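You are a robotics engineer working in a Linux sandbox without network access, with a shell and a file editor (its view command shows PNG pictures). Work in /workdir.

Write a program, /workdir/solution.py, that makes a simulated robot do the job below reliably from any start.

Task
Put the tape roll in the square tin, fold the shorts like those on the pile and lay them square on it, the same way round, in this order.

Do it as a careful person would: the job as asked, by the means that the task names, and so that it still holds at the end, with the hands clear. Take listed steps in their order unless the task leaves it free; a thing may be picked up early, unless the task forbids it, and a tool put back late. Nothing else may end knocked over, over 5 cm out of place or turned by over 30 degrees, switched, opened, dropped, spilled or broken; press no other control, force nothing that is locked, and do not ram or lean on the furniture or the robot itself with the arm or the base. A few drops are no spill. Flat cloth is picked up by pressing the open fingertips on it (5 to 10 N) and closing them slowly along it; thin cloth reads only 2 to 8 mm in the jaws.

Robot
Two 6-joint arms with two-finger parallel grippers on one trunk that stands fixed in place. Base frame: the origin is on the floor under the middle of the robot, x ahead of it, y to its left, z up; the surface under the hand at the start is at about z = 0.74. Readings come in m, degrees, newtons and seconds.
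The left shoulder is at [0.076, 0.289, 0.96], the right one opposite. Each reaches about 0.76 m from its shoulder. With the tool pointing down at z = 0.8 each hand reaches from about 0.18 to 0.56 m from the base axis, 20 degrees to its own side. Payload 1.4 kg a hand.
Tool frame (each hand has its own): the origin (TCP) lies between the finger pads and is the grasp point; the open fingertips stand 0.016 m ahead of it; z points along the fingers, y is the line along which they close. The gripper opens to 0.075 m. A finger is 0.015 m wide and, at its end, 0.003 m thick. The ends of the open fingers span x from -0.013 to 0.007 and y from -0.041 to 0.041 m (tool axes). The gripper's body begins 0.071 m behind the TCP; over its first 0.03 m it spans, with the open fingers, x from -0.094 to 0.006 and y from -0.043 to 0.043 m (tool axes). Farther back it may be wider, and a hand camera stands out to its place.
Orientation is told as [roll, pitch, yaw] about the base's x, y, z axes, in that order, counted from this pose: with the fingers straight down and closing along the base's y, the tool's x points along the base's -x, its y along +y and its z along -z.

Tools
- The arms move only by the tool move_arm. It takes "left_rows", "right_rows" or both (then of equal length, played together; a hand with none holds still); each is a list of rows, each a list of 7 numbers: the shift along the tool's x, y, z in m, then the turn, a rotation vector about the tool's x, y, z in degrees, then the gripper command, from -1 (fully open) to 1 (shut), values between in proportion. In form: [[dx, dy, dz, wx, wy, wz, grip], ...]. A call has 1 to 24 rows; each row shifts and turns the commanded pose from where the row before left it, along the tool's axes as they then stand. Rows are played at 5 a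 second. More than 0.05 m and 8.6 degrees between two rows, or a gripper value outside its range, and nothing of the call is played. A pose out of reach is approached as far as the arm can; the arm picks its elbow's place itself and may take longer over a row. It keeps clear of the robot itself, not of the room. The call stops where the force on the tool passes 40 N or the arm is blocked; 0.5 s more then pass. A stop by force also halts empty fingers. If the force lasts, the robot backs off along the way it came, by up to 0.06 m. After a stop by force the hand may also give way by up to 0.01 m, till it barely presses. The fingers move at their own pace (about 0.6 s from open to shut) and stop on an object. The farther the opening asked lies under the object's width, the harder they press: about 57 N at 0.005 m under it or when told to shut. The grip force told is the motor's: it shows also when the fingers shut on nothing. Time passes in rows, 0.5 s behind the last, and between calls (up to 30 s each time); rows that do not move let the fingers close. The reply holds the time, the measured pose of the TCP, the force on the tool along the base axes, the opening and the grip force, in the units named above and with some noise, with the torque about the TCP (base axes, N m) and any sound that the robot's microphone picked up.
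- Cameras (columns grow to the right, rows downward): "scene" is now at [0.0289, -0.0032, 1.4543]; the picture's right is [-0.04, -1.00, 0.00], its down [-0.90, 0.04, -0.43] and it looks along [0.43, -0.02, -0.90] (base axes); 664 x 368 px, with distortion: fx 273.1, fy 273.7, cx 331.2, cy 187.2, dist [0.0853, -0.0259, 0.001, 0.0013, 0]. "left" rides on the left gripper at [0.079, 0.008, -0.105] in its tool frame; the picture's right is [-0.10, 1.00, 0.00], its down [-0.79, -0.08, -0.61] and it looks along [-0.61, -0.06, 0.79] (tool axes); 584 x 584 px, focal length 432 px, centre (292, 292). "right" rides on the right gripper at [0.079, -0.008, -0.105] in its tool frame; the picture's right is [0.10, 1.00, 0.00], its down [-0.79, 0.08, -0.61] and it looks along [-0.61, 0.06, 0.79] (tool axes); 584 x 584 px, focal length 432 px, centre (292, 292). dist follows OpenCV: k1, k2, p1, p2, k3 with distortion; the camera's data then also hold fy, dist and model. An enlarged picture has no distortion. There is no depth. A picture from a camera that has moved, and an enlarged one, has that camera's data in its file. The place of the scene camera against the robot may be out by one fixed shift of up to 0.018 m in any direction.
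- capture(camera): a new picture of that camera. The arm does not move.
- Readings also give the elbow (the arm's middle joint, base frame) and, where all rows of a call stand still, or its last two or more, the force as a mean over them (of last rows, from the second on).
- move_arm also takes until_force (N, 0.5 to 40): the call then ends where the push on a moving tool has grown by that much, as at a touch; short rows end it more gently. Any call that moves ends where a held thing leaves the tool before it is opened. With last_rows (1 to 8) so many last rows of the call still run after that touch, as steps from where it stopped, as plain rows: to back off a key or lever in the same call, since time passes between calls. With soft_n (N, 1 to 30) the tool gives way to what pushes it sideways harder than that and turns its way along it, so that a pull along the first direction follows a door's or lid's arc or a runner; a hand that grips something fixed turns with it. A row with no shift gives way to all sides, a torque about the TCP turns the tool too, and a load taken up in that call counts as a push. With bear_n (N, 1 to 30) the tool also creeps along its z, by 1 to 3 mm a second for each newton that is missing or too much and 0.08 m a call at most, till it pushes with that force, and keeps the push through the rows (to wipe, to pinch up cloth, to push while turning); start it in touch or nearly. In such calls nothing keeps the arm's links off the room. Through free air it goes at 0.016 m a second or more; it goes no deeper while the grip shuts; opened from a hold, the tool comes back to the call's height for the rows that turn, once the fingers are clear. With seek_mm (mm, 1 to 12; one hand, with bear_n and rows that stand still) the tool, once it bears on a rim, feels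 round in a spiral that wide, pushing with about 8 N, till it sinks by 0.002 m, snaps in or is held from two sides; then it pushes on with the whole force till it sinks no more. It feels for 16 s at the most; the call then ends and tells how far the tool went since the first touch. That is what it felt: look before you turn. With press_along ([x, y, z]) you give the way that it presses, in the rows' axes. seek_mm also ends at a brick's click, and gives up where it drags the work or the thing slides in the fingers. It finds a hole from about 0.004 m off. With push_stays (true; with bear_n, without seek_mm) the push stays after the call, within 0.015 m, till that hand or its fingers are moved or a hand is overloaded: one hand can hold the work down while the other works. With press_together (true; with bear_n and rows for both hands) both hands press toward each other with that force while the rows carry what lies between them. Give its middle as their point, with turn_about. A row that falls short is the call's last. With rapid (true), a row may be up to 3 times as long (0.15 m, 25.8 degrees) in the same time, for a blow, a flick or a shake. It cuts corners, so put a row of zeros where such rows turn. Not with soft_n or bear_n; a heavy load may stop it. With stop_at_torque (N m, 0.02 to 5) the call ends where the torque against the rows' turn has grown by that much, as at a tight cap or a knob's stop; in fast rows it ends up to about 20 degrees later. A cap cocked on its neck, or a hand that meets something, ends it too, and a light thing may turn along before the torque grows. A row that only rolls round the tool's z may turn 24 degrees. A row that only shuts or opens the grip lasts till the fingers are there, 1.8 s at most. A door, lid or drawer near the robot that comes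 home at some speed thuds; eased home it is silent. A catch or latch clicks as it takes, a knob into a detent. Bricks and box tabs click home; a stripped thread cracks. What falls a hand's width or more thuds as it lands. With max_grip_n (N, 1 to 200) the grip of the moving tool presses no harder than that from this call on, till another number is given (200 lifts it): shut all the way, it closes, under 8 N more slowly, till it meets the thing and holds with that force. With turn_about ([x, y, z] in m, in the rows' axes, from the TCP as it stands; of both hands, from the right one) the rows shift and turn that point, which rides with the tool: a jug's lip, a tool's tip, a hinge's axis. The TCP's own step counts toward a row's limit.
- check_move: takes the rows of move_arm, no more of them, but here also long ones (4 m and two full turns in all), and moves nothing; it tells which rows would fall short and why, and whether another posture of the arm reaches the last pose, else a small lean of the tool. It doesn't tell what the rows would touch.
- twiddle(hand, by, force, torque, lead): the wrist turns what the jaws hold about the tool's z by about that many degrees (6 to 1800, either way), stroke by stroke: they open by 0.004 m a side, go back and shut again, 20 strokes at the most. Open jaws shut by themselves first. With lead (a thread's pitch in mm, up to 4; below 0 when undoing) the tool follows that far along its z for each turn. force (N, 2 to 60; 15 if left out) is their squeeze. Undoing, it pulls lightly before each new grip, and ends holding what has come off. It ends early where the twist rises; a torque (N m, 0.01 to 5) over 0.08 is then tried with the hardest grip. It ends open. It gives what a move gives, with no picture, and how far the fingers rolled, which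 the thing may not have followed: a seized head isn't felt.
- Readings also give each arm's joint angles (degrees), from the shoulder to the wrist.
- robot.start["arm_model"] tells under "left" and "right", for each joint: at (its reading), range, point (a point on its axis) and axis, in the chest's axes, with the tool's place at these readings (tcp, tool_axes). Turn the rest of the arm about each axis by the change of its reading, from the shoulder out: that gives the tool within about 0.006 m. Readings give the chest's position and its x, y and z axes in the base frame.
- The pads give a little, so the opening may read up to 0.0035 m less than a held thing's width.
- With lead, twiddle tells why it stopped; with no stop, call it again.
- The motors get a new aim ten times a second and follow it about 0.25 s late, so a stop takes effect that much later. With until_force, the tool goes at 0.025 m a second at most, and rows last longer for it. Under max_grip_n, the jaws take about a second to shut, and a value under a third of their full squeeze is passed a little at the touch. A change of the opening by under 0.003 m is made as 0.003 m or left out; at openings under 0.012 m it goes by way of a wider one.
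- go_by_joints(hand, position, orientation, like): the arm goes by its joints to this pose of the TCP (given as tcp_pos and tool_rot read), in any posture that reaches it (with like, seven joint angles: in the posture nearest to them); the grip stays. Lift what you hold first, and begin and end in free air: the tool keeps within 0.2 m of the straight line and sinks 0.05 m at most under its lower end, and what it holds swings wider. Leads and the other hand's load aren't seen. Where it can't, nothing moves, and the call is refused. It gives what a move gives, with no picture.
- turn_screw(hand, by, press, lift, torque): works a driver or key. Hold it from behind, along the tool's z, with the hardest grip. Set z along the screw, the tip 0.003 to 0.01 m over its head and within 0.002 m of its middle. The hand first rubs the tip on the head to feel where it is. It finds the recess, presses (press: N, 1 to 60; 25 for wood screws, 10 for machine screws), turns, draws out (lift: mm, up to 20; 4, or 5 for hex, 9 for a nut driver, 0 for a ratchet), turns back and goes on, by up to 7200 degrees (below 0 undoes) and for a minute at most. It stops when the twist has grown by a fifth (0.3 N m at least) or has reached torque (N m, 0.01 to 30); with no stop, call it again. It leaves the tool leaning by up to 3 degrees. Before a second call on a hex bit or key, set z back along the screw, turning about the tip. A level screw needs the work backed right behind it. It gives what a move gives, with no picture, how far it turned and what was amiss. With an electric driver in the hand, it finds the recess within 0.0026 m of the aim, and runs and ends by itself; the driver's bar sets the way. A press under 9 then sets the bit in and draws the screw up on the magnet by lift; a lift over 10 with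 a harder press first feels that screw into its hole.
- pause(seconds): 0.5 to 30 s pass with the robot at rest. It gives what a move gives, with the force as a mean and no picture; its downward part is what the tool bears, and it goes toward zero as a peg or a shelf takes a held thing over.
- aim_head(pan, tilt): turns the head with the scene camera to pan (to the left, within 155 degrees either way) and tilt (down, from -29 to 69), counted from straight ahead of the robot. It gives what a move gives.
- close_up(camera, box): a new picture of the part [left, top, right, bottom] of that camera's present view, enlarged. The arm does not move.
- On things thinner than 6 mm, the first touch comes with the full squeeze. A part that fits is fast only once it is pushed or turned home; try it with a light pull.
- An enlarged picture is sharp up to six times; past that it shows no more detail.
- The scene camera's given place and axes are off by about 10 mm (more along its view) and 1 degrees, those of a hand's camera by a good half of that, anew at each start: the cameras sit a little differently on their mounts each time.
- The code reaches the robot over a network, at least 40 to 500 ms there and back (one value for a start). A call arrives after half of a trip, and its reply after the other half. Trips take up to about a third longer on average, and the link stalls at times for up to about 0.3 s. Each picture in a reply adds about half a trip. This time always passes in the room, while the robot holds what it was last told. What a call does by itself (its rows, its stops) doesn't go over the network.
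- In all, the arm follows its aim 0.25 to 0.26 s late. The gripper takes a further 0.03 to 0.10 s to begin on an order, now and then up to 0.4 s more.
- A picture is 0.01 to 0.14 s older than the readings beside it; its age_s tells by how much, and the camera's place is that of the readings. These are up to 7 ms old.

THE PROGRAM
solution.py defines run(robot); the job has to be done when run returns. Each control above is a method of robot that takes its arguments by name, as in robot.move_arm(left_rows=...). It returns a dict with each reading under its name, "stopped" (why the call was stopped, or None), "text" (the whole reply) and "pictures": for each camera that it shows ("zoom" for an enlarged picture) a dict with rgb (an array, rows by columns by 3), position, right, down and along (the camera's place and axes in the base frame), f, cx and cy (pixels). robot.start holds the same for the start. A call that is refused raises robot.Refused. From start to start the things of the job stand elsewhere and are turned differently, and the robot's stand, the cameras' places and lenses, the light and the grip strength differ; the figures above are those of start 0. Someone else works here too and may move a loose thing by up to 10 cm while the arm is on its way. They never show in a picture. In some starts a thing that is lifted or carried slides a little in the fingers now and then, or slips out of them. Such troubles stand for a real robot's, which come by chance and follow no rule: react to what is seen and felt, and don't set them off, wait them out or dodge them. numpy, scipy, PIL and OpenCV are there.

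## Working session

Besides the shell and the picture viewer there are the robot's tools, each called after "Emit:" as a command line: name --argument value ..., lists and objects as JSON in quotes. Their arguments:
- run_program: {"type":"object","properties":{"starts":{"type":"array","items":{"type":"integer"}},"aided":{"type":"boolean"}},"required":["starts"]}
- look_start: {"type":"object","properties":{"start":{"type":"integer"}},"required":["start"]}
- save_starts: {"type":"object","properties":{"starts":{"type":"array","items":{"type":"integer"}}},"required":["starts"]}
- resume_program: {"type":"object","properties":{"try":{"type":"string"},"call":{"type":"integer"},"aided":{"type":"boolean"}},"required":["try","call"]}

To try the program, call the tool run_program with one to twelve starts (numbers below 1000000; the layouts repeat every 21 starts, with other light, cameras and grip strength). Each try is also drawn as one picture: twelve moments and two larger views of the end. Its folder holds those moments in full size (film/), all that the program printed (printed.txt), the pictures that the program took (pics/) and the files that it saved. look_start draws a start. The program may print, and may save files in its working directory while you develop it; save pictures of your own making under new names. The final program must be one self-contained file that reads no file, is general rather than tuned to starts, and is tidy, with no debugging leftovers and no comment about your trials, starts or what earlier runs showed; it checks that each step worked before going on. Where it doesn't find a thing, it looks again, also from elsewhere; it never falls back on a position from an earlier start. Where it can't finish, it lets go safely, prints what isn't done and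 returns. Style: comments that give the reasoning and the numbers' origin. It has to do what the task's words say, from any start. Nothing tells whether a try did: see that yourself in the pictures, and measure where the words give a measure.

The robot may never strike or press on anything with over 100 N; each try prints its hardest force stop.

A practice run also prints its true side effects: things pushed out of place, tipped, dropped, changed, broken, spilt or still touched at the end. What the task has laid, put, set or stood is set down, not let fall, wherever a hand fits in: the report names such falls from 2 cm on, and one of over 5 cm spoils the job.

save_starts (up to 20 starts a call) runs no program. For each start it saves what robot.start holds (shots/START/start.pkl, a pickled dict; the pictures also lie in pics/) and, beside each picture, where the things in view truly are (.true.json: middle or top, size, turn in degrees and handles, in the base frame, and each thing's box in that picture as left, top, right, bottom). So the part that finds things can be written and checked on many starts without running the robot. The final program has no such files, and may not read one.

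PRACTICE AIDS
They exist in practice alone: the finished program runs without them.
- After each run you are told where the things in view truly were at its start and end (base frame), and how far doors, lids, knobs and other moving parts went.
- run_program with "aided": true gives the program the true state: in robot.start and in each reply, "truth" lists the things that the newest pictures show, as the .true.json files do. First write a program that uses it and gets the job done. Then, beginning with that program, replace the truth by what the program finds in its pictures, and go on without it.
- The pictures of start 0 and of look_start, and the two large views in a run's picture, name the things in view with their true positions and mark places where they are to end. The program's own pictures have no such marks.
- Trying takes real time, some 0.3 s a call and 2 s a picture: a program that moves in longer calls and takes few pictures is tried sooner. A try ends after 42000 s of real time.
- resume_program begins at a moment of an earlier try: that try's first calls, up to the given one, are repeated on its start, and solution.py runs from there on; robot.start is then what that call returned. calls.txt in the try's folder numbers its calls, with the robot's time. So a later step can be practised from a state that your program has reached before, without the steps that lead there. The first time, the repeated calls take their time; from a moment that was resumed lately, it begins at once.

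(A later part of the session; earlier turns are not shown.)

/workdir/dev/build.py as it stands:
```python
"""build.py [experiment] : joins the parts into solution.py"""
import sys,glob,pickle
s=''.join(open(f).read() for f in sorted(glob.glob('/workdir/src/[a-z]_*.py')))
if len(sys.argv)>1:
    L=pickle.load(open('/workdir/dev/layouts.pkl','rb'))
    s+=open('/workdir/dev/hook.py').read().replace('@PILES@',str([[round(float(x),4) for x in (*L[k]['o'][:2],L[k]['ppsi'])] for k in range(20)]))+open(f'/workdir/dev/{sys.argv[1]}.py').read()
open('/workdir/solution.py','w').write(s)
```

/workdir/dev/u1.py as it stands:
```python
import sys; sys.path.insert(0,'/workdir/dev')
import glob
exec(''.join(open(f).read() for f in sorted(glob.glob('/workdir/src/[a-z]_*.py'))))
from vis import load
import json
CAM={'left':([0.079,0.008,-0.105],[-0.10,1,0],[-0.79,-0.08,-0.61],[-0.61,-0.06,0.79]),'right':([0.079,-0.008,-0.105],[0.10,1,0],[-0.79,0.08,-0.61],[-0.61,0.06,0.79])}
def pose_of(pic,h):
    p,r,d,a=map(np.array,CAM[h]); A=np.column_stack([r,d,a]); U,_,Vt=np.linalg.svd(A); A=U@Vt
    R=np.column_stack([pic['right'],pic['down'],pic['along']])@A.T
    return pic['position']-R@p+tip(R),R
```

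```bash
cd /workdir && sed -n 700,985p solution.py
```

```text
        for _ in range(times - 1):
            try:
                return step()
            except Failed:
                self.withdraw()
                self.views.append(self.views.pop(0))
        return step()

    def withdraw(self):
        """Puts down whatever the hands still hold, and clears the table."""
        aim = self.arms.aim
        holding = {h: pose for h, pose in self.rest.items() if aim[h][2] == 0 and self.arms.width(h) > ONE_PLY}
        if holding:
            high = {h: max(p[2] + 0.04, aim[h][0][2]) for h, (p, _) in holding.items()}  # so as to drag nothing along
            self.arms.go({h: (at(aim[h][0], high[h]), aim[h][1], 0) for h in holding}, cloth=True)
            self.arms.go({h: (at(p, high[h]), R, 0) for h, (p, R) in holding.items()}, cloth=True)
            self.arms.go({h: (p, R, 0) for h, (p, R) in holding.items()}, step=0.015, cloth=True)
        self.arms.grip(SIDE, 0.06, max_grip_n=200)
        for hand in SIDE:
            self.arms.shift([hand], max(0, TABLE + 0.1 - aim[hand][0][2]) * Z, step=0.03)
        self.arms.park()

    # ---- looking

    def scene_picture(self):
        pic = self.robot.capture(camera="scene")["pictures"]["scene"]
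        rise, turn = self.scene_error
        return moved(pic, rise * Z, turn @ camera_axes(pic), pic["position"])

    def search(self, what, finder, by_hand=False):
        """Clears the view and turns the head till finder makes something of its picture.

        The right hand can also look along the strip of table that the plate hides from the head.
        """
        self.arms.park()
        for _ in VIEWS:
            if self.head != self.views[0]:
                self.head = self.views[0]
                self.robot.aim_head(pan=self.head[0], tilt=self.head[1])
            found = finder(self.scene_picture())
            if found is not None:
                return found
            self.views.append(self.views.pop(0))
        for y, heading in ((-0.42, 80), (-0.12, -70)) if by_hand else ():
            self.approach({"right": (np.array([0.25, y, 0.92]), tool(heading), OPEN)}, -0.02 * Z)
            found = finder(self.hand_picture("right"))
            if found is not None:
                return found
        raise Failed(f"can't see {what}")

    def garments(self, levels):
        """The shorts, with their edges at these heights, and the pile."""
        def finder(pic):
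            low, high = cloths(pic, *levels), cloths(pic, *PILED)
            if len(low) < 2 or len(high) < 2:
                return None
            return max(low, key=lambda c: c.area), min(high, key=lambda c: c.area)

        return self.search("the shorts and the pile lying apart", finder)

    def hand_picture(self, hand):
        pic = self.robot.capture(camera=hand)["pictures"][hand]
        point, R = self.arms.pose(hand)
        pic = moved(pic, R @ self.mount[hand])
        return {**pic, "free": free_view(pic, point, R, self.arms.width(hand))}

    def approach(self, goals, way):
        """Comes to the waypoints along the same last stretch each time, so that friction and play repeat."""
        starts = {h: (p - way, R, opening) for h, (p, R, opening) in goals.items()}
        if not self.arms.travel(starts) and not all(self.arms.travel({h: starts[h]}) for h in starts):
            raise Failed("an arm is blocked")
        self.arms.go(goals, step=0.02)

    def sight(self, poses, offsets, way, garments, opening=OPEN):
        """The commands that bring the hands truly to these poses, found by looking from this far off them."""
        views = {h: p + offsets[h] for h, (p, _) in poses.items()}
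        shifts, turns = {h: np.zeros(3) for h in poses}, {h: np.eye(3) for h in poses}
        for attempt in range(6):
            for h in views:
                views[h][0] += overhang(views[h], poses[h][1])
            self.approach({h: (p + shifts[h], turns[h] @ poses[h][1], opening) for h, p in views.items()}, way)
            for h in list(views):
                pic, read = self.hand_picture(h), self.arms.pose(h)
                true = locate(pic, *read, garments)
                if true is None:
                    views[h] = views[h] - 0.03 * pic["along"]  # stand back for a wider view
                    continue
                point, R, _ = self.arms.aim[h]
                shifts[h], turns[h] = point - true[0], R @ true[1].T
                self.misread[h] = true[0] - read[0], Rotation.from_matrix(true[1] @ read[1].T).as_rotvec()
                if norm(views[h] - true[0]) < 0.014 + 0.003 * attempt:  # so small a step leaves only a few mm
                    del views[h]
            if not views:
                return {h: (p + shifts[h], turns[h] @ R) for h, (p, R) in poses.items()}
        raise Failed("the hand cameras don't show the cloth where the scene camera saw it")

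    def resight(self, hand, pile):
        """The true place of a hand that holds the shorts over the pile, whose near edge shows behind them."""
        pic, (point, R), (shift, turn) = self.hand_picture(hand), self.arms.pose(hand), self.misread[hand]
        pic, point, R = moved(pic, shift, turn, point), point + shift, Rotation.from_rotvec(turn).as_matrix() @ R
        pic["free"] &= (on_table(pic) - point) @ pile.u < 0.05
        true = locate(pic, point, R, [pile.cloth], likely=(0.015, 0.012, 0.004, 0.02, 0.02, 0.03))
        return point if true is None else true[0]

    def check_cameras(self):
        """Measures how the scene camera sits, and the hands' cameras with the fingers over the legs' plain cloth."""
        shorts, rise, turn = fit_pattern(self.garments(FLAT)[0])
        self.scene_error = self.scene_error[0] + rise, self.scene_error[1] + camera_axes(shorts.cloth.view.pic) @ turn
        hands = list(SIDE)
        for u in (-0.33, -0.38, -0.3):
            points = {h: shorts.point(u, 0.2 * SIDE[h], TABLE + 0.04) for h in hands}
            self.approach({h: (p, leaned(h, [p], tool(bearing(h, p))), OPEN) for h, p in points.items()}, -0.04 * Z)
            for hand in points:
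                error = mount_error(self.hand_picture(hand), *self.arms.pose(hand))
                if error is not None:
                    self.mount[hand] = error
                    hands.remove(hand)
            if not hands:
                return

    # ---- the tape

    def stow_tape(self):
        """Picks and places the roll till the scene camera shows it in the tin."""
        def finder(pic):
            tape, tin = find_tape(pic), find_tin(pic, 0.42, high=(0.9, 0.4))
            return None if tape is None or tin is None else (tape, tin, cloths(pic, *FLAT))

        for _ in range(8):
            tape, tin, garments = self.search("the tape roll and the tin", finder, by_hand=True)
            if clearance(tape, tin) < -0.02:  # its radius, less the camera's error
                return
            if self.pick_tape(tape, tin, garments):
                self.place_tape(tin)
            if not self.holds_tape():
                self.rest = {}  # shut fingers that went down again would catch in the roll's core
            self.withdraw()
        raise Failed("the tape roll won't go into the tin")

    def centre_over(self, finder, within):
        """Steers the right hand over what finder sees in its camera; False if it sees nothing."""
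        for attempt in range(6):
            point = self.arms.pose("right")[0]
            pic = self.hand_picture("right")
            place = finder(pic, low=point - 0.18, high=point + 0.18)
            error = -0.04 * pic["along"] if place is None else at(place - point, 0)  # stand back for a wider view
            share = 0.6 if attempt else 1  # a full step back would overshoot by the joints' play
            if point[2] > TABLE + 0.09 and place is None or not self.arms.shift(["right"], share * error, step=0.02):
                break
            if norm(error) < within + 0.001 * attempt:
                return True
        return False

    def lower_to(self, z):
        """Lowers the right hand slowly and tells whether it got down, or stands on the roll or the rim."""
        self.arms.shift(["right"], (z - self.arms.pose("right")[0][2]) * Z, step=0.008)
        return self.arms.pose("right")[0][2] < z + 0.014

    def holds_tape(self):
        """Jaws that have missed or lost the roll shut all the way, and till they are there they press on nothing."""
        return self.arms.width("right") > 0.015 and self.arms.reply["right_finger_force"] > 5

    def pick_tape(self, tape, tin, garments):
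        """Takes the roll by its outside, and tells whether the jaws hold it."""
        # One lean that reaches both roll and tin keeps the roll level all the way.
        low = at(tape, TABLE)
        as_far = at(base("right") + norm((tin[0] - base("right"))[:2]) * axes(bearing("right", tape))[0], TABLE)

        def room(R):
            """Fingers clear of tin and cloth and level with each other; the hand leans in only to clear the plate."""
            fingers = tape + np.outer([-0.04, 0.04], R[:, 1])
            gaps = [clearance(f, tin) - 0.015 for f in fingers] + [g.distance(fingers).min() for g in garments]
            return min(0.03, *gaps) - OPEN * abs(R[2, 1]) - 3 * max(overhang(tape, R), overhang(tin[0], R))

        grips = [(lean, leaned("right", [low, as_far], tool(bearing("right", tape) + roll, -lean)))
                 for lean in (0, 10, 20, 28) for roll in sorted(range(-75, 91, 15), key=abs)]
        R = max(grips, key=lambda grip: room(grip[1]) - 0.001 * grip[0])[1]
        self.approach({"right": (at(tape, TABLE + 0.055), R, OPEN)}, -0.04 * Z)
        # The open fingers clear the roll by 0.012 a side; half of that is allowed.
        if not (self.centre_over(find_tape, 0.006) and self.lower_to(TABLE + 0.002)):
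            return False
        self.arms.grip(["right"], 0, max_grip_n=30)  # firm, yet gentle on the card core
        self.rest = {"right": self.arms.aim["right"][:2]}
        return self.holds_tape()

    def place_tape(self, tin):
        """Brings the roll to rest in the tin, unless it slips out or the tin isn't there."""
        def tin_middle(pic, **region):
            found = find_tin(pic, 0.13, **region)  # the roll and the fingers hide half of the rim
            return found and found[0]

        start, R, _ = self.arms.aim["right"]
        over = at(tin[0], TABLE + 0.05)  # just clear of the rim, so that a slip is no great fall
        # The fingers have the most room to open along a diagonal of the tin.
        swing = bearing("right", over) - bearing("right", start)
        diagonal = swing + (tin[1] - heading_of(R[:, 1]) - swing) % 90 - 45
        turns = [a for a in (diagonal, swing, 0) if a == swing or reaches("right", at(over, TABLE), rot(Z, a) @ R)]
        Q = min((rot(Z, a) @ R for a in turns), key=lambda Q: overhang(over, Q))
        self.arms.go({"right": (at(start, over[2]), R, 0)}, step=0.015)
        if not self.holds_tape():
            return
        over[2] += over[2] - self.arms.pose("right")[0][2]  # the arm sags
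        self.arms.go({"right": (at(start, over[2]), R, 0)})
        if not self.holds_tape() or not self.arms.go({"right": (over, Q, 0)}, step=0.025):
            return
        if self.centre_over(tin_middle, 0.012) and self.holds_tape() and self.lower_to(TABLE + 0.005):
            self.rest = {}

    # ---- the shorts

    def hover(self, poses, way, opening):
        self.approach({h: (p + 0.04 * Z, R, opening) for h, (p, R) in poses.items()}, way)

    def pinch(self, poses, opening, forces, slide=0.0):
        """Presses the open fingertips on the cloth, shuts them slowly, and gives the poses that the hands came to.

        The hands shift by `slide` as the jaws shut, and turn as well where they wouldn't reach that far.
        """
        heights = 0.03, 0.02, 0.013  # ever slower toward the touch
        self.arms.play({h: [(p + z * Z, R, opening) for z in heights] for h, (p, R) in poses.items()}, cloth=True)
        self.rest.update({h: (p + slide + 0.03 * Z, R) for h, (p, R) in poses.items()})
        widths = [*np.linspace(opening, 0.013, 15), 0.006, 0]
        # At long reach, drag and the joints' friction can add up to a stop by force; the bite then goes on lighter.
        for share in (1, 0.7):
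            stages = [(share * press, 0, widths[0]) for press in (0, 0.1, 0.25, 0.5, 0.75, 1, 1)]
            stages += [(share, (widths[0] - w) / opening * slide, w) for w in widths]
            if self.arms.play({h: [(*pressing(h, *yawed(h, p + slid, R), press * forces[h]), w)
                                   for press, slid, w in stages] for h, (p, R) in poses.items()}, cloth=True):
                break
            poses = {h: (at(self.arms.pose(h)[0], p[2]), R) for h, (p, R) in poses.items()}
            widths = [w for w in widths if all(w <= self.arms.aim[h][2] for h in poses)]
        reached = {h: self.arms.pose(h) for h in poses}
        self.arms.play({h: [(*pose, 0)] for h, pose in reached.items()}, cloth=True)  # ends the press
        return reached

    def unpinch(self, points, opening):
        """Undoes a pinch that began at these points: the opening fingers smooth the ridge out again, and lift off."""
        paths = {}
        for h, point in points.items():
            p, R = self.arms.pose(h)
            back = (point - p) @ R[:, 1] * at(R[:, 1], 0)
            paths[h] = [(*pressing(h, p + t * back, R, 5), t * opening) for t in np.linspace(0, 1, 8)]
            paths[h] += [(p + back + z * Z, R, opening) for z in (0, 0.012, 0.025, 0.035)]
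        self.arms.play(paths, cloth=True)

    def fold_in_half(self):
        """Lays the left leg on the right one, by its outer edge 0.07 above the hem; the waist follows."""
        flat, pile = self.garments(FLAT)
        if flat.area < 3 * pile.area:  # spread out, they cover about three and a half times as much
            raise Failed("the shorts don't lie spread out")
        self.shorts = shorts = fit_pattern(flat)[0]
        garments = with_hems(flat, shorts), pile
        u = shorts.coordinates(garments[0].outline)[0].min() + 0.07
        half = np.ptp(shorts.crossings(garments[0], u)) / 2 - 0.012
        start, end = shorts.point(u, half), shorts.point(u - 0.007, 0.010 - half)  # the free cloth trails a little
        # The jaws straddle the edge, tilted so that the finger on the cloth touches first.
        grips = (rot(shorts.u, -3) @ tool(shorts.heading, lean) for lean in range(0, 45, 3))
        R = first((R for R in grips if reaches("left", start - 0.02 * Z, R)), "the left hem")
        # Near the robot the fingertips lean toward it, to keep the camera 0.02 off the plate: a degree gains 0.004.
        Q = leaned("left", [end - 0.06 * shorts.v], rot(shorts.v, overhang(end - 0.02 * shorts.u, R) / 0.004) @ R)
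        end -= 0.1 * (Q - R)[:, 2] @ shorts.u * shorts.u  # ten degrees of added lean land the leg 0.017 farther ahead
        way, offset = -0.04 * (shorts.v + Z), {"left": 0.04 * Z - 0.028 * shorts.u}
        end, Q = self.sight({"left": (end, Q)}, offset, way, garments)["left"]  # later the held cloth hides it
        start, R = self.sight({"left": (start, R)}, offset, way, garments)["left"]
        for attempt in range(4):
            hold = {"left": (start - 0.005 * attempt * shorts.v, R)}
            self.hover(hold, way, 0.05)
            bite = self.pinch(hold, 0.05, {"left": 10 + 2 * attempt})["left"]
            if self.arms.width("left") > ONE_PLY:
                break
            self.unpinch({"left": start}, 0.05)
        else:
            raise Failed("the fingers don't get hold of the left leg")

        # A bite that lies farther in than planned has to end as much farther in on the other side.
        deeper = (start - bite[0]) @ shorts.v * shorts.v
        start, end = start - deeper, end + deeper
        # A low stroke rolls the fold along instead of lifting the other leg.
        stroke = [(start + t * (end - start) + 0.03 * np.sin(np.pi * t) * shorts.u +
                   (0.03 + 0.035 * min(1, 5 * t, 5 - 5 * t)) * Z, slerp(R, Q, t * t), 0) for t in np.linspace(0, 1, 19)]
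        stroke.append((end + 0.01 * Z, Q, 0))
        if not self.arms.play({"left": stroke}, cloth=True) or self.arms.width("left") < EMPTY:
            raise Failed("the left leg slipped out of the fingers")
        # The edge stands up in the jaws; the inner finger wipes it down on its way out.
        sweep = [(0, 0.01), (0.015, 0.01), (0.03, 0.01), (0.045, 0.01), (0.055, 0.013), (0.055, 0.05), (0.05, 0.09)]
        self.arms.play({"left": [(end - s * shorts.v + z * Z, Q, 0.03) for s, z in sweep]}, cloth=True)
```

```bash
cd /workdir && cat dev/dry10.py | head -60; echo ------; cat dev/faults.py | head -80; echo -----; cat dev/e6.py | head -80; cat dev/logs.sh
```

```text
exec(open('/workdir/dev/drylib.py').read())
import io,contextlib
for k in map(int,sys.argv[1:]):
    out=[]
    for a in range(0,360,45):
        SH=0.022*ns['axes'](a)[0]; ns['find_tape']=ft; F=Fake(k); pic=F.r['pictures']['scene']; pic['position']=np.array(pic['position'])+SH
        b=io.StringIO()
        with contextlib.redirect_stdout(b): ns['run'](F)
        if b.getvalue() or F.bad: out.append((a,b.getvalue().split('Reason')[-1].strip(),len(F.bad)))
    print(k,out,flush=True)
------
exec(open('dev/drylib.py').read())
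SH=np.zeros(3)
def go(tag,**patch):
    global F
    old={}
    for k,v in patch.items():
        if hasattr(J,k): old[k]=getattr(J,k); setattr(J,k,v)
        else: old[k]=ns[k]; ns[k]=v
    if 'find_tape' not in patch: ns['find_tape']=ft
    F=Fake(3); print('--',tag); ns['run'](F); print('   calls',F.n,'bad',len(F.bad),'ends',[np.round(F.P[h][0],2) for h in F.P])
    for k,v in old.items():
        if hasattr(J,k): setattr(J,k,v)
        else: ns[k]=v
go('missed',fringe=lambda *a:200)
go('no locate',locate=lambda *a,**k:None)
go('heap',side_offset=lambda *a:None)
go('no tin',find_tin=lambda *a,**k:None)
-----
def pile_of(): return G.pile if G.k is not None else G.seen
def _taken(s, r): G.seen = r[0]; log("  lifted", widths())
wrap(Job, "take_up", _taken)
wrap(Job, "fold_in_half", lambda s, r: G.k is None or report("folded", G.shorts))
wrap(Job, "swing_down", lambda s, r, swing: log("landed", mm(G.seen.coordinates(swing[-1]["left"][0])), widths()))
def _mid(s, r, pile):
    log("  waist", r and round(r * 1000)); report("mid", pile_of())
wrap(Job, "side_offset", _mid)
_check = Job.check_stack
def _c(s, pile):
    s.arms.park(); report("end", pile_of()); _check(s, pile)
Job.check_stack = _c
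wrap(Job, "resight", lambda s, r, h, pile: log("at", h[0], mm([*pile.coordinates(at(r, 0)), r[2] - PILE_TOP])))
_notch = fringe
def fringe(*a):
    r = _notch(*a); log("notch", r); G.k is None or report("up", G.shorts); return r
r=$1; shift; for d in $(ls -d runs/${r}_start* | sort -t t -k3 -n); do echo -n "== ${d##*start} "; grep -vE "${1:-locate \(|mount}" $d/log.txt | sed -E 's/stopped in //; s/ hand\): the held thing.*/)/; s/^pile ([0-9]+).*/L\1/; s/ r=\[[^]]*\] F=\[[^]]*\]//g; s/'"'"'//g' | tr -s ' ' | cut -c1-190 | tr '\n' '|' | sed -E 's/\|( ?(landed|laid|end|folded|mid|slid))/\n\1/g'; echo; done
```

```bash
cd /workdir && nproc && (time (for k in 3 9 16 17 20 0; do timeout 550 python dev/dry10.py $k & done; timeout 550 python dev/faults.py; wait)) 2>&1 | tail -30
```

```text
2
Traceback (most recent call last):
  File "/workdir/dev/dry10.py", line 6, in <module>
    SH=0.022*ns['axes'](a)[0]; ns['find_tape']=ft; F=Fake(k); pic=F.r['pictures']['scene']; pic['position']=np.array(pic['position'])+SH
                                                     ~~~~^^^
  File "<string>", line 13, in __init__
FileNotFoundError: [Errno 2] No such file or directory: 'shots/20/start.pkl'
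-- missed
Not done: fold the shorts across and lay them square on the pile. Reason: the fingers don't get hold of both legs
   calls 142 bad 0 ends [array([0.14, 0.59, 1.01]), array([ 0.14, -0.59,  1.01])]
-- no locate
Not done: fold one leg of the shorts over the other; fold the shorts across and lay them square on the pile. Reason: the hand cameras don't show the cloth where the scene camera saw it
   calls 80 bad 0 ends [array([0.14, 0.59, 1.01]), array([ 0.14, -0.59,  1.01])]
-- heap
Not done: fold the shorts across and lay them square on the pile. Reason: the shorts won't land stretched out
   calls 68 bad 0 ends [array([0.14, 0.59, 1.01]), array([ 0.14, -0.59,  1.01])]
-- no tin
Not done: put the tape roll in the tin; fold one leg of the shorts over the other; fold the shorts across and lay them square on the pile. Reason: can't see the tape roll and the tin
   calls 12 bad 0 ends [array([0.14, 0.59, 1.01]), array([ 0.14, -0.59,  1.01])]
9 []
17 []
3 []
16 []
0 []

real	2m12.481s
user	4m0.447s
sys	0m15.220s
```

```bash
cd /workdir && python dev/build.py e6 && tail -5 solution.py
```

```text
Job.check_stack = _c
wrap(Job, "resight", lambda s, r, h, pile: log("at", h[0], mm([*pile.coordinates(at(r, 0)), r[2] - PILE_TOP])))
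_notch = fringe
def fringe(*a):
    r = _notch(*a); log("notch", r); G.k is None or report("up", G.shorts); return r
```

Emit:
run_program --starts '[335,324,331,318,332,20]' --aided true

```text
start 335: the program ran to its end; ended at 146 s after 92 calls; force stops 0; side effects: none; picture: runs/090_start335/film.png
truly, at the start (base frame, m): tape roll middle [0.303, -0.216, 0.749], turned -4.0 degrees; tin top [0.279, -0.384, 0.744], turned -95.0 degrees; blue work shorts middle [0.449, 0.164, 0.743], its own corners (two of the hem, then the upper outer ends) [[0.238, 0.5, 0.747], [0.185, -0.132, 0.746], [0.673, -0.054, 0.747], [0.705, 0.338, 0.751]], the middle of its top edge [0.69, 0.144, 0.742], 100% lying open; square tin middle [0.279, -0.384, 0.755], turned -95.0 degrees; folded work shorts middle [0.55, -0.309, 0.764], turned -92.0 degrees; folded work shorts middle [0.542, -0.321, 0.748], turned -94.0 degrees
truly, at the end (base frame, m): tape roll middle [0.283, -0.389, 0.753], turned -70.0 degrees; tin top [0.279, -0.384, 0.744], turned -95.0 degrees; blue work shorts middle [0.527, -0.287, 0.782], its own corners (two of the hem, then the upper outer ends) [[0.592, -0.452, 0.775], [0.603, -0.459, 0.79], [0.681, -0.355, 0.777], [0.662, -0.343, 0.792]], the middle of its top edge [0.676, -0.16, 0.786], 31% lying open; square tin middle [0.279, -0.384, 0.755], turned -95.0 degrees

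start 324: the program ran to its end; ended at 211 s after 121 calls; force stops 0; side effects: none; picture: runs/090_start324/film.png
truly, at the start (base frame, m): tape roll middle [0.24, -0.218, 0.749], turned -35.0 degrees; tin top [0.25, -0.324, 0.744], turned -4.0 degrees; blue work shorts middle [0.425, 0.165, 0.743], its own corners (two of the hem, then the upper outer ends) [[0.2, 0.491, 0.747], [0.174, -0.143, 0.746], [0.658, -0.043, 0.747], [0.673, 0.349, 0.751]], the middle of its top edge [0.666, 0.155, 0.742], 100% lying open; square tin middle [0.25, -0.324, 0.755], turned -4.0 degrees; folded work shorts middle [0.508, -0.341, 0.764], turned -79.0 degrees; folded work shorts middle [0.504, -0.346, 0.748], turned -81.0 degrees
truly, at the end (base frame, m): tape roll middle [0.256, -0.324, 0.753], turned -77.0 degrees; tin top [0.25, -0.324, 0.744], turned -4.0 degrees; blue work shorts middle [0.485, -0.327, 0.781], its own corners (two of the hem, then the upper outer ends) [[0.568, -0.492, 0.764], [0.603, -0.493, 0.772], [0.642, -0.354, 0.776], [0.627, -0.331, 0.791]], the middle of its top edge [0.588, -0.162, 0.779], 32% lying open; square tin middle [0.25, -0.324, 0.755], turned -4.0 degrees

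start 331: the program ran to its end; ended at 146 s after 96 calls; force stops 0; side effects: none; picture: runs/090_start331/film.png
truly, at the start (base frame, m): tape roll middle [0.304, -0.264, 0.749], turned 5.0 degrees; tin top [0.284, -0.401, 0.744], turned -94.0 degrees; blue work shorts middle [0.449, 0.148, 0.743], its own corners (two of the hem, then the upper outer ends) [[0.236, 0.483, 0.747], [0.188, -0.15, 0.746], [0.675, -0.068, 0.747], [0.704, 0.324, 0.751]], the middle of its top edge [0.69, 0.13, 0.742], 100% lying open; square tin middle [0.284, -0.401, 0.755], turned -94.0 degrees; folded work shorts middle [0.541, -0.319, 0.764], turned -93.0 degrees; folded work shorts middle [0.532, -0.333, 0.748], turned -96.0 degrees
truly, at the end (base frame, m): tape roll middle [0.291, -0.406, 0.753], turned 8.0 degrees; tin top [0.284, -0.401, 0.744], turned -94.0 degrees; blue work shorts middle [0.526, -0.299, 0.781], its own corners (two of the hem, then the upper outer ends) [[0.551, -0.492, 0.756], [0.585, -0.498, 0.77], [0.68, -0.354, 0.776], [0.662, -0.346, 0.792]], the middle of its top edge [0.671, -0.161, 0.789], 33% lying open; square tin middle [0.284, -0.401, 0.755], turned -94.0 degrees

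start 318: the program ran to its end; ended at 160 s after 93 calls; force stops 0; side effects: none; picture: runs/090_start318/film.png
truly, at the start (base frame, m): tape roll middle [0.3, -0.24, 0.749], turned 80.0 degrees; tin top [0.298, -0.38, 0.744], turned -93.0 degrees; blue work shorts middle [0.451, 0.173, 0.743], its own corners (two of the hem, then the upper outer ends) [[0.231, 0.503, 0.747], [0.197, -0.131, 0.746], [0.682, -0.038, 0.747], [0.703, 0.354, 0.751]], the middle of its top edge [0.693, 0.16, 0.742], 100% lying open; square tin middle [0.298, -0.38, 0.755], turned -93.0 degrees; folded work shorts middle [0.597, -0.317, 0.764], turned -87.0 degrees; folded work shorts middle [0.592, -0.326, 0.748], turned -89.0 degrees
truly, at the end (base frame, m): tape roll middle [0.3, -0.38, 0.753], turned 15.0 degrees; tin top [0.298, -0.379, 0.744], turned -93.0 degrees; blue work shorts middle [0.578, -0.3, 0.782], its own corners (two of the hem, then the upper outer ends) [[0.649, -0.467, 0.774], [0.676, -0.463, 0.786], [0.74, -0.351, 0.776], [0.716, -0.347, 0.792]], the middle of its top edge [0.715, -0.16, 0.789], 32% lying open; square tin middle [0.298, -0.379, 0.755], turned -93.0 degrees

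start 332: the program ran to its end; ended at 157 s after 101 calls; force stops 0; side effects: none; picture: runs/090_start332/film.png
truly, at the start (base frame, m): tape roll middle [0.328, -0.203, 0.749], turned -157.0 degrees; tin top [0.268, -0.323, 0.744], turned -99.0 degrees; blue work shorts middle [0.478, 0.21, 0.743], its own corners (two of the hem, then the upper outer ends) [[0.293, 0.561, 0.747], [0.193, -0.065, 0.746], [0.685, -0.024, 0.747], [0.747, 0.365, 0.751]], the middle of its top edge [0.717, 0.172, 0.742], 100% lying open; square tin middle [0.268, -0.323, 0.755], turned -99.0 degrees; folded work shorts middle [0.573, -0.285, 0.764], turned -89.0 degrees; folded work shorts middle [0.569, -0.292, 0.748], turned -92.0 degrees
truly, at the end (base frame, m): tape roll middle [0.27, -0.323, 0.753], turned -159.0 degrees; tin top [0.268, -0.323, 0.744], turned -99.0 degrees; blue work shorts middle [0.555, -0.274, 0.781], its own corners (two of the hem, then the upper outer ends) [[0.619, -0.445, 0.774], [0.626, -0.451, 0.776], [0.719, -0.327, 0.776], [0.69, -0.332, 0.79]], the middle of its top edge [0.701, -0.148, 0.796], 32% lying open; square tin middle [0.268, -0.323, 0.755], turned -99.0 degrees; front end shield middle [0.28, -0.882, 0.754], turned -99.0 degrees

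start 20: the program ran to its end; ended at 168 s after 92 calls; force stops 0; side effects: none; picture: runs/090_start20/film.png
truly, at the start (base frame, m): tape roll middle [0.303, -0.216, 0.749], turned -4.0 degrees; tin top [0.279, -0.384, 0.744], turned -95.0 degrees; blue work shorts middle [0.449, 0.164, 0.743], its own corners (two of the hem, then the upper outer ends) [[0.238, 0.5, 0.747], [0.185, -0.132, 0.746], [0.673, -0.054, 0.747], [0.705, 0.338, 0.751]], the middle of its top edge [0.69, 0.144, 0.742], 100% lying open; square tin middle [0.279, -0.384, 0.755], turned -95.0 degrees; folded work shorts middle [0.55, -0.309, 0.764], turned -92.0 degrees; folded work shorts middle [0.542, -0.321, 0.748], turned -94.0 degrees
truly, at the end (base frame, m): tape roll middle [0.273, -0.384, 0.753], turned -75.0 degrees; tin top [0.279, -0.384, 0.744], turned -95.0 degrees; blue work shorts middle [0.518, -0.295, 0.781], its own corners (two of the hem, then the upper outer ends) [[0.557, -0.475, 0.767], [0.59, -0.478, 0.78], [0.676, -0.348, 0.774], [0.655, -0.337, 0.791]], the middle of its top edge [0.659, -0.156, 0.789], 33% lying open; square tin middle [0.279, -0.384, 0.755], turned -95.0 degrees
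```

```bash
cd /workdir && bash dev/logs.sh 090 | cut -c1-700; python dev/piles.py 090 -1 3 0.001; cat runs/090_start*/printed.txt
```

```text
== 20 L3| pick True (302,-218,742) 0.049| place (272,-380,747) 0.049 40.9| withdraw 47| sight l(5,-17,-6)(-1,0,2)| sight l(2,-2,-1)(0,-0,1)| pinch l w=3.4 d=(-0,-7,2) r=[-2 0 0]
folded HL(1.2,-31.7,2.1) HR(0.1,-31.9,0.2) WR(48.1,-19.7,0.5) WL(47.9,-17.6,1.3) N(47.5,-0.1,1.4) top 0.77 0.51 w (751,751)| sight l(8,-0,-2)(1,-0,0) r(14,-18,-10)(1,2,-2)| sight l(13,3,-2)(-2,2,-1) r(8,-15,-5)(-1,1,-3)| pinch l w=5.4 d=(16,-6,2) r=[-3 5 1] r w=4.4 d=(5,-2,-0) r=[ 1 7 -1]|notch 49.47726750741192|up HL(5.0,-29.4,2.9) HR(2.5,-31.0,1.2) WR(45.9,-20.0,0.5) WL(45.2,-18.1,1.8) N(45.4,-0.4,1.5) top 0.823 0.45 w (51,44)| lifted (51,44)| rapid 6 2.1
landed (163,-56) (48,44)| waist 6
mid HL(13.6,-29.9,2.2) HR(16.9,-30.1,1.3) WR(25.8,-17.7,0.3) WL(24.9,-16.6,3.6) N(26.2,0.8,4.6) top 0.827 0.31 w (48,44)| re (4,3,-0)|at l (67,-28,34)| re None|at r (53,-235,35)| re (14,4,0)|at l (47,-37,26)| re (12,2,-2)|at r (41,-242,27)
end HL(8.3,-30.6,2.7) HR(11.6,-31.0,4.0) WR(20.8,-18.5,3.4) WL(18.8,-17.3,5.1) N(20.1,0.7,4.9) top 0.804 0.33 w (745,751)|corners [[20.1, 0.7], [-4.7, 1.6], [-8.0, -26.3], [11.6, -31.0], [5.3, -12.4]]|
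== 318 L3| pick True (302,-237,742) 0.049| place (300,-385,746) 0.049 41.1| withdraw 47| sight l(10,-6,-2)(0,-0,-2)| sight l(8,-3,-4)(-0,-0,-2)| pinch l w=2.5 d=(1,-2,6) r=[-1 0 0]
folded HL(0.7,-30.4,2.0) HR(0.3,-31.8,0.2) WR(47.8,-19.3,0.5) WL(47.1,-17.6,1.5) N(47.4,0.2,1.4) top 0.77 0.51 w (749,749)| sight l(11,4,-9)(3,0,-0) r(7,-19,5)(-1,-1,-1)| sight l(10,9,-4)(0,1,-1) r(15,-7,2)(3,-2,-0)| pinch l w=7.9 d=(18,-4,1) r=[-3 5 1] r w=6.8 d=(3,0,-4) r=[1 7 0]|notch 28.0|up HL(4.2,-29.1,1.9) HR(2.8,-30.3,0.3) WR(45.3,-19.8,0.5) WL(43.9,-18.9,1.8) N(44.9,-0.6,1.8) top 0.822 0.43 w (79,68)| lifted (79,68)| rapid 6 2.3
landed (149,-49) (79,65)| waist 2
mid HL(21.5,-29.6,2.4) HR(24.5,-29.4,2.8) WR(30.9,-18.5,0.4) WL(29.6,-18.0,3.8) N(30.6,0.2,3.9) top 0.823 0.3 w (76,65)| re (4,5,-1)|at l (73,-19,32)| re (-1,1,-1)|at r (55,-230,29)| re (-2,6,-0)|at l (28,-24,24)| re (-2,1,-1)|at r (25,-237,22)
end HL(17.5,-30.3,3.4) HR(20.2,-30.0,4.6) WR(27.2,-19.1,3.6) WL(24.8,-18.6,5.2) N(25.7,0.1,4.9) top 0.803 0.32 w (749,749)|corners [[25.7, 0.1], [-0.3, 0.4], [-1.0, -26.4], [20.2, -30.0], [11.3, -13.2]]|
== 324 L9| pick True (241,-211,744) 0.049| place (258,-326,748) 0.049 39.2| withdraw 46| sight l(-10,-20,-2)(-1,0,-2)| sight l(-24,11,-3)(1,2,-3)| pinch l w=5.9 d=(4,9,4) r=[2 0 0]| stop 85.3 row 3 (left)| withdraw 98 the left leg slipped out of the fingers| locate None| sight l(-11,-18,-2)(-1,0,-3)| sight l(-24,10,-2)(1,2,-3)| pinch l w=2.2 d=(-5,-2,2) r=[-1 2 0]
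folded HL(1.9,-31.4,1.8) HR(0.3,-31.7,0.2) WR(47.9,-19.3,0.6) WL(48.3,-16.2,1.1) N(47.5,0.5,0.6) top 0.767 0.51 w (750,601)| sight l(-20,0,11)(0,-3,-0) r(-8,-19,-3)(-1,-0,-2)| sight l(-1,13,-1)(1,-1,-3) r(-11,3,-4)(1,-1,-1)| pinch l w=6.8 d=(14,-6,-2) r=[-3 6 0] r w=5.9 d=(14,-1,0) r=[1 6 0]|notch 40.01249804748511|up HL(6.4,-30.5,1.8) HR(3.7,-31.3,0.9) WR(45.5,-19.5,0.7) WL(45.2,-16.7,1.7) N(44.8,0.2,0.9) top 0.823 0.44 w (68,59)| lifted (68,59)| rapid 6 2.1
landed (153,-57) (59,56)| waist -5
mid HL(19.7,-31.2,0.9) HR(23.3,-32.1,0.5) WR(30.0,-19.8,0.4) WL(30.1,-17.4,3.7) N(30.1,-0.4,3.3) top 0.817 0.3 w (59,56)| re (4,9,0)|at l (73,-20,33)| re (-0,-1,0)|at r (56,-238,31)| re (6,5,-2)|at l (37,-23,24)| re (-1,-2,1)|at r (25,-238,27)
end HL(16.4,-31.1,2.4) HR(19.8,-31.9,3.2) WR(26.3,-19.0,3.6) WL(25.3,-16.4,5.1) N(24.7,0.9,3.9) top 0.801 0.32 w (750,750)|corners [[24.4, 1.3], [0.1, -0.1], [-0.1, -27.9], [19.8, -31.9], [11.4, -13.3]]|
== 331 L16| pick True (306,-269,746) 0.049| place (290,-407,751) 0.049 32.1| withdraw 38| locate None| sight l(-18,-16,-2)(-1,2,4)| sight l(-20,6,-2)(-0,2,4)| pinch l w=2.4 d=(-0,-5,2) r=[-1 0 0]
folded HL(1.2,-31.0,2.3) HR(0.2,-31.8,0.2) WR(47.9,-19.7,0.5) WL(47.7,-17.4,1.1) N(47.7,-0.0,1.2) top 0.769 0.51 w (750,750)| sight l(-17,8,-0)(-3,3,1) r(-6,-17,-10)(1,2,-1)| sight l(-8,9,1)(-3,3,1) r(-8,-7,-3)(-0,-0,-0)| pinch l w=3.4 d=(23,-5,0) r=[-1 4 0] r w=7.8 d=(5,-2,-2) r=[ 1 7 -1]|notch 39.0|up HL(5.9,-31.1,2.2) HR(4.9,-33.0,0.5) WR(45.9,-20.7,0.5) WL(45.4,-18.7,1.6) N(46.3,-1.1,1.4) top 0.817 0.45 w (34,77)| lifted (34,77)| rapid 6 1.9
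landed (120,-46) (34,67)| waist 0
mid HL(18.6,-32.3,1.2) HR(22.2,-32.3,0.8) WR(30.6,-18.1,0.4) WL(30.0,-17.2,3.7) N(30.1,0.7,4.2) top 0.822 0.31 w (34,67)| re (3,2,-1)|at l (69,-27,34)| re (-1,-1,-0)|at r (52,-238,25)| re (2,3,-0)|at l (35,-28,27)| re (-0,0,-1)|at r (27,-238,21)
end HL(15.2,-32.4,1.6) HR(18.6,-32.8,3.0) WR(27.3,-17.9,3.6) WL(25.5,-17.2,5.2) N(25.4,1.3,4.9) top 0.806 0.33 w (750,750)|corners [[25.4, 1.3], [2.0, 0.8], [-1.0, -27.8], [18.6, -32.8], [11.6, -13.3]]|
== 332 L17| pick True (391,-183,745) 0.0483| place (268,-324,747) 0.0483 41.9| withdraw 48| sight l(-0,-8,-5)(-0,0,-2)| sight l(2,-19,4)(-1,-1,-2)| pinch l w=4.5 d=(-3,-9,-1) r=[-2 1 0]
folded HL(0.3,-31.8,2.0) HR(0.2,-31.9,0.2) WR(48.0,-19.4,0.4) WL(47.0,-18.2,1.4) N(47.3,-0.4,2.1) top 0.773 0.51 w (750,750)| sight l(1,-11,-12)(3,2,-0) r(-9,-39,-14)(3,3,-3)| sight l(-3,-10,-9)(1,3,-4) r(-9,-26,-3)(-0,2,-6)| pinch l w=8.3 d=(13,-7,8) r=[-3 6 2] r w=6.0 d=(7,-0,-2) r=[2 6 0]|notch 39.0|up HL(4.7,-31.2,2.2) HR(4.3,-31.9,0.3) WR(45.8,-19.4,0.5) WL(43.8,-19.2,1.7) N(44.7,-0.8,2.3) top 0.823 0.43 w (80,47)| lifted (80,47)| rapid 6 1.9
landed (140,-65) (75,45)| waist 3
mid HL(21.4,-29.7,2.4) HR(22.3,-30.4,2.6) WR(30.8,-18.2,0.6) WL(28.8,-18.4,4.2) N(30.1,-0.5,4.8) top 0.836 0.3 w (75,45)| re (3,5,-1)|at l (66,-26,43)| re (-2,2,-0)|at r (54,-233,34)| re (-1,7,1)|at l (34,-31,37)| re (-2,2,-1)|at r (24,-238,23)
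end HL(17.4,-31.1,3.4) HR(18.1,-31.7,3.6) WR(27.6,-19.5,3.6) WL(24.7,-19.9,5.0) N(26.1,-1.6,5.6) top 0.804 0.32 w (747,750)|corners [[26.3, -1.3], [-0.0, -0.4], [-2.1, -26.9], [18.1, -31.7], [11.3, -13.9]]|
== 335 L3| pick True (299,-215,744) 0.0484| place (282,-384,749) 0.0484 36.3| withdraw 42| sight l(-11,-2,-3)(-0,1,2)| sight l(-12,10,-4)(0,1,1)| pinch l w=6.2 d=(-1,-9,5) r=[-2 0 0]
folded HL(0.6,-29.4,2.4) HR(0.1,-31.9,0.2) WR(48.1,-19.7,0.5) WL(47.2,-18.1,1.6) N(47.7,-0.2,1.4) top 0.77 0.51 w (750,750)| sight l(-5,12,-8)(1,1,-0) r(1,-6,-8)(1,2,-0)| sight l(-4,19,-1)(-1,2,0) r(-3,-4,-5)(1,2,0)| pinch l w=10.3 d=(18,-5,1) r=[-1 5 1] r w=7.7 d=(1,1,-1) r=[ 2 8 -1]|notch 39.35733730830886|up HL(4.3,-28.0,2.4) HR(3.5,-30.5,0.3) WR(44.9,-21.2,0.5) WL(43.8,-20.0,1.8) N(45.6,-1.9,1.7) top 0.822 0.42 w (97,68)| lifted (97,68)| rapid 6 2.0
landed (133,-41) (70,51)| waist 1
mid HL(15.9,-28.9,2.3) HR(17.3,-29.8,3.6) WR(24.9,-19.9,0.6) WL(24.2,-18.6,4.1) N(26.9,-1.0,3.8) top 0.824 0.3 w (70,51)| re (8,5,-1)|at l (73,-23,34)| re (1,1,0)|at r (56,-238,32)| re (4,2,-3)|at l (33,-29,23)| re (0,-0,-0)|at r (25,-242,22)
end HL(11.9,-28.5,3.5) HR(13.0,-29.2,5.0) WR(21.3,-19.2,3.7) WL(19.5,-17.9,5.2) N(21.8,0.3,4.6) top 0.801 0.31 w (750,750)|corners [[21.8, 0.3], [-4.1, 2.9], [-7.1, -23.8], [13.0, -29.2], [6.3, -11.6]]|
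```

View /workdir/m0.png

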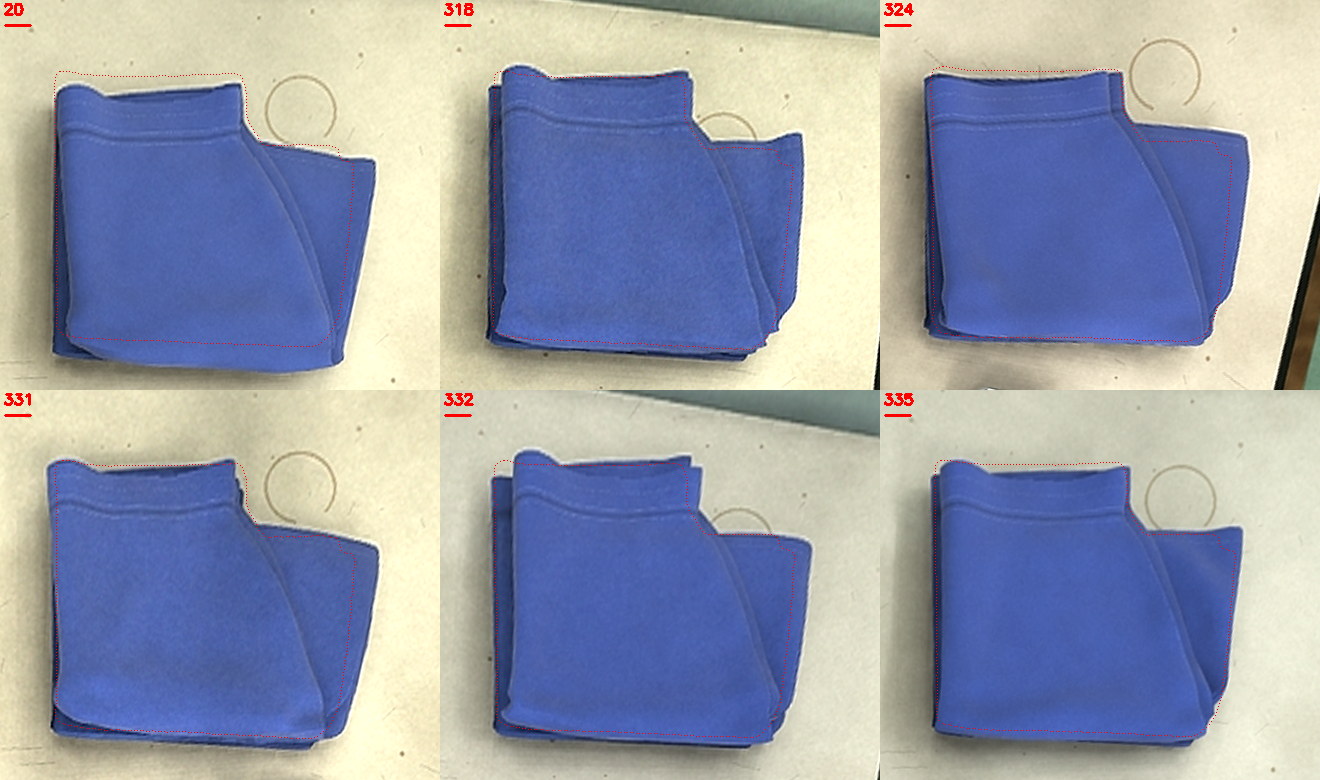

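```bash
cd /workdir && python dev/build.py && cp solution.py old/solution_091.py && rm -rf old/src_091 && cp -r src old/src_091 && tail -3 solution.py && cat dev/endt.py && tail -5 dev/ends.txt
```

```text
        with suppress(robot.Refused):
            job.withdraw()
        print(f"Not done: {'; '.join(steps)}. Reason: {reason}")
"""endt.py : reads 'start corners neck' lines from stdin, prints them in the pile's frame"""
exec(open('/workdir/dev/u1.py').read())
import pickle
L=pickle.load(open('dev/layouts.pkl','rb'))
for line in sys.stdin:
    s,rest=line.split(' ',1); k=int(s)%21
    if k==20: continue
    F=Frame(None,at(L[k]['o'],0),L[k]['ppsi']); C=np.array(eval(rest)); a,b=F.coordinates(C)
    print(s,'L',k,' '.join(f'{n}({100*x:.1f},{100*y:.1f},{100*(c[2]-.74):.1f})' for n,x,y,c in zip(('HL','HR','WR','WL','N'),a,b,C)))
343 [[0.801, -0.264, 0.776], [0.811, -0.267, 0.793], [0.873, -0.155, 0.778], [0.852, -0.152, 0.791],[0.84, 0.034, 0.79]]
344 [[0.811, -0.242, 0.766], [0.831, -0.243, 0.785], [0.886, -0.09, 0.775], [0.864, -0.082, 0.792],[0.835, 0.1, 0.785]]
348 [[0.75, -0.387, 0.773], [0.765, -0.4, 0.779], [0.852, -0.299, 0.774], [0.829, -0.301, 0.79],[0.894, -0.122, 0.795]]
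349 [[0.698, -0.4, 0.777], [0.739, -0.369, 0.779], [0.752, -0.272, 0.776], [0.727, -0.296, 0.792],[0.683, -0.111, 0.797]]
350 [[0.704, -0.431, 0.766], [0.718, -0.421, 0.782], [0.761, -0.282, 0.775], [0.747, -0.278, 0.789],[0.714, -0.093, 0.787]]
```

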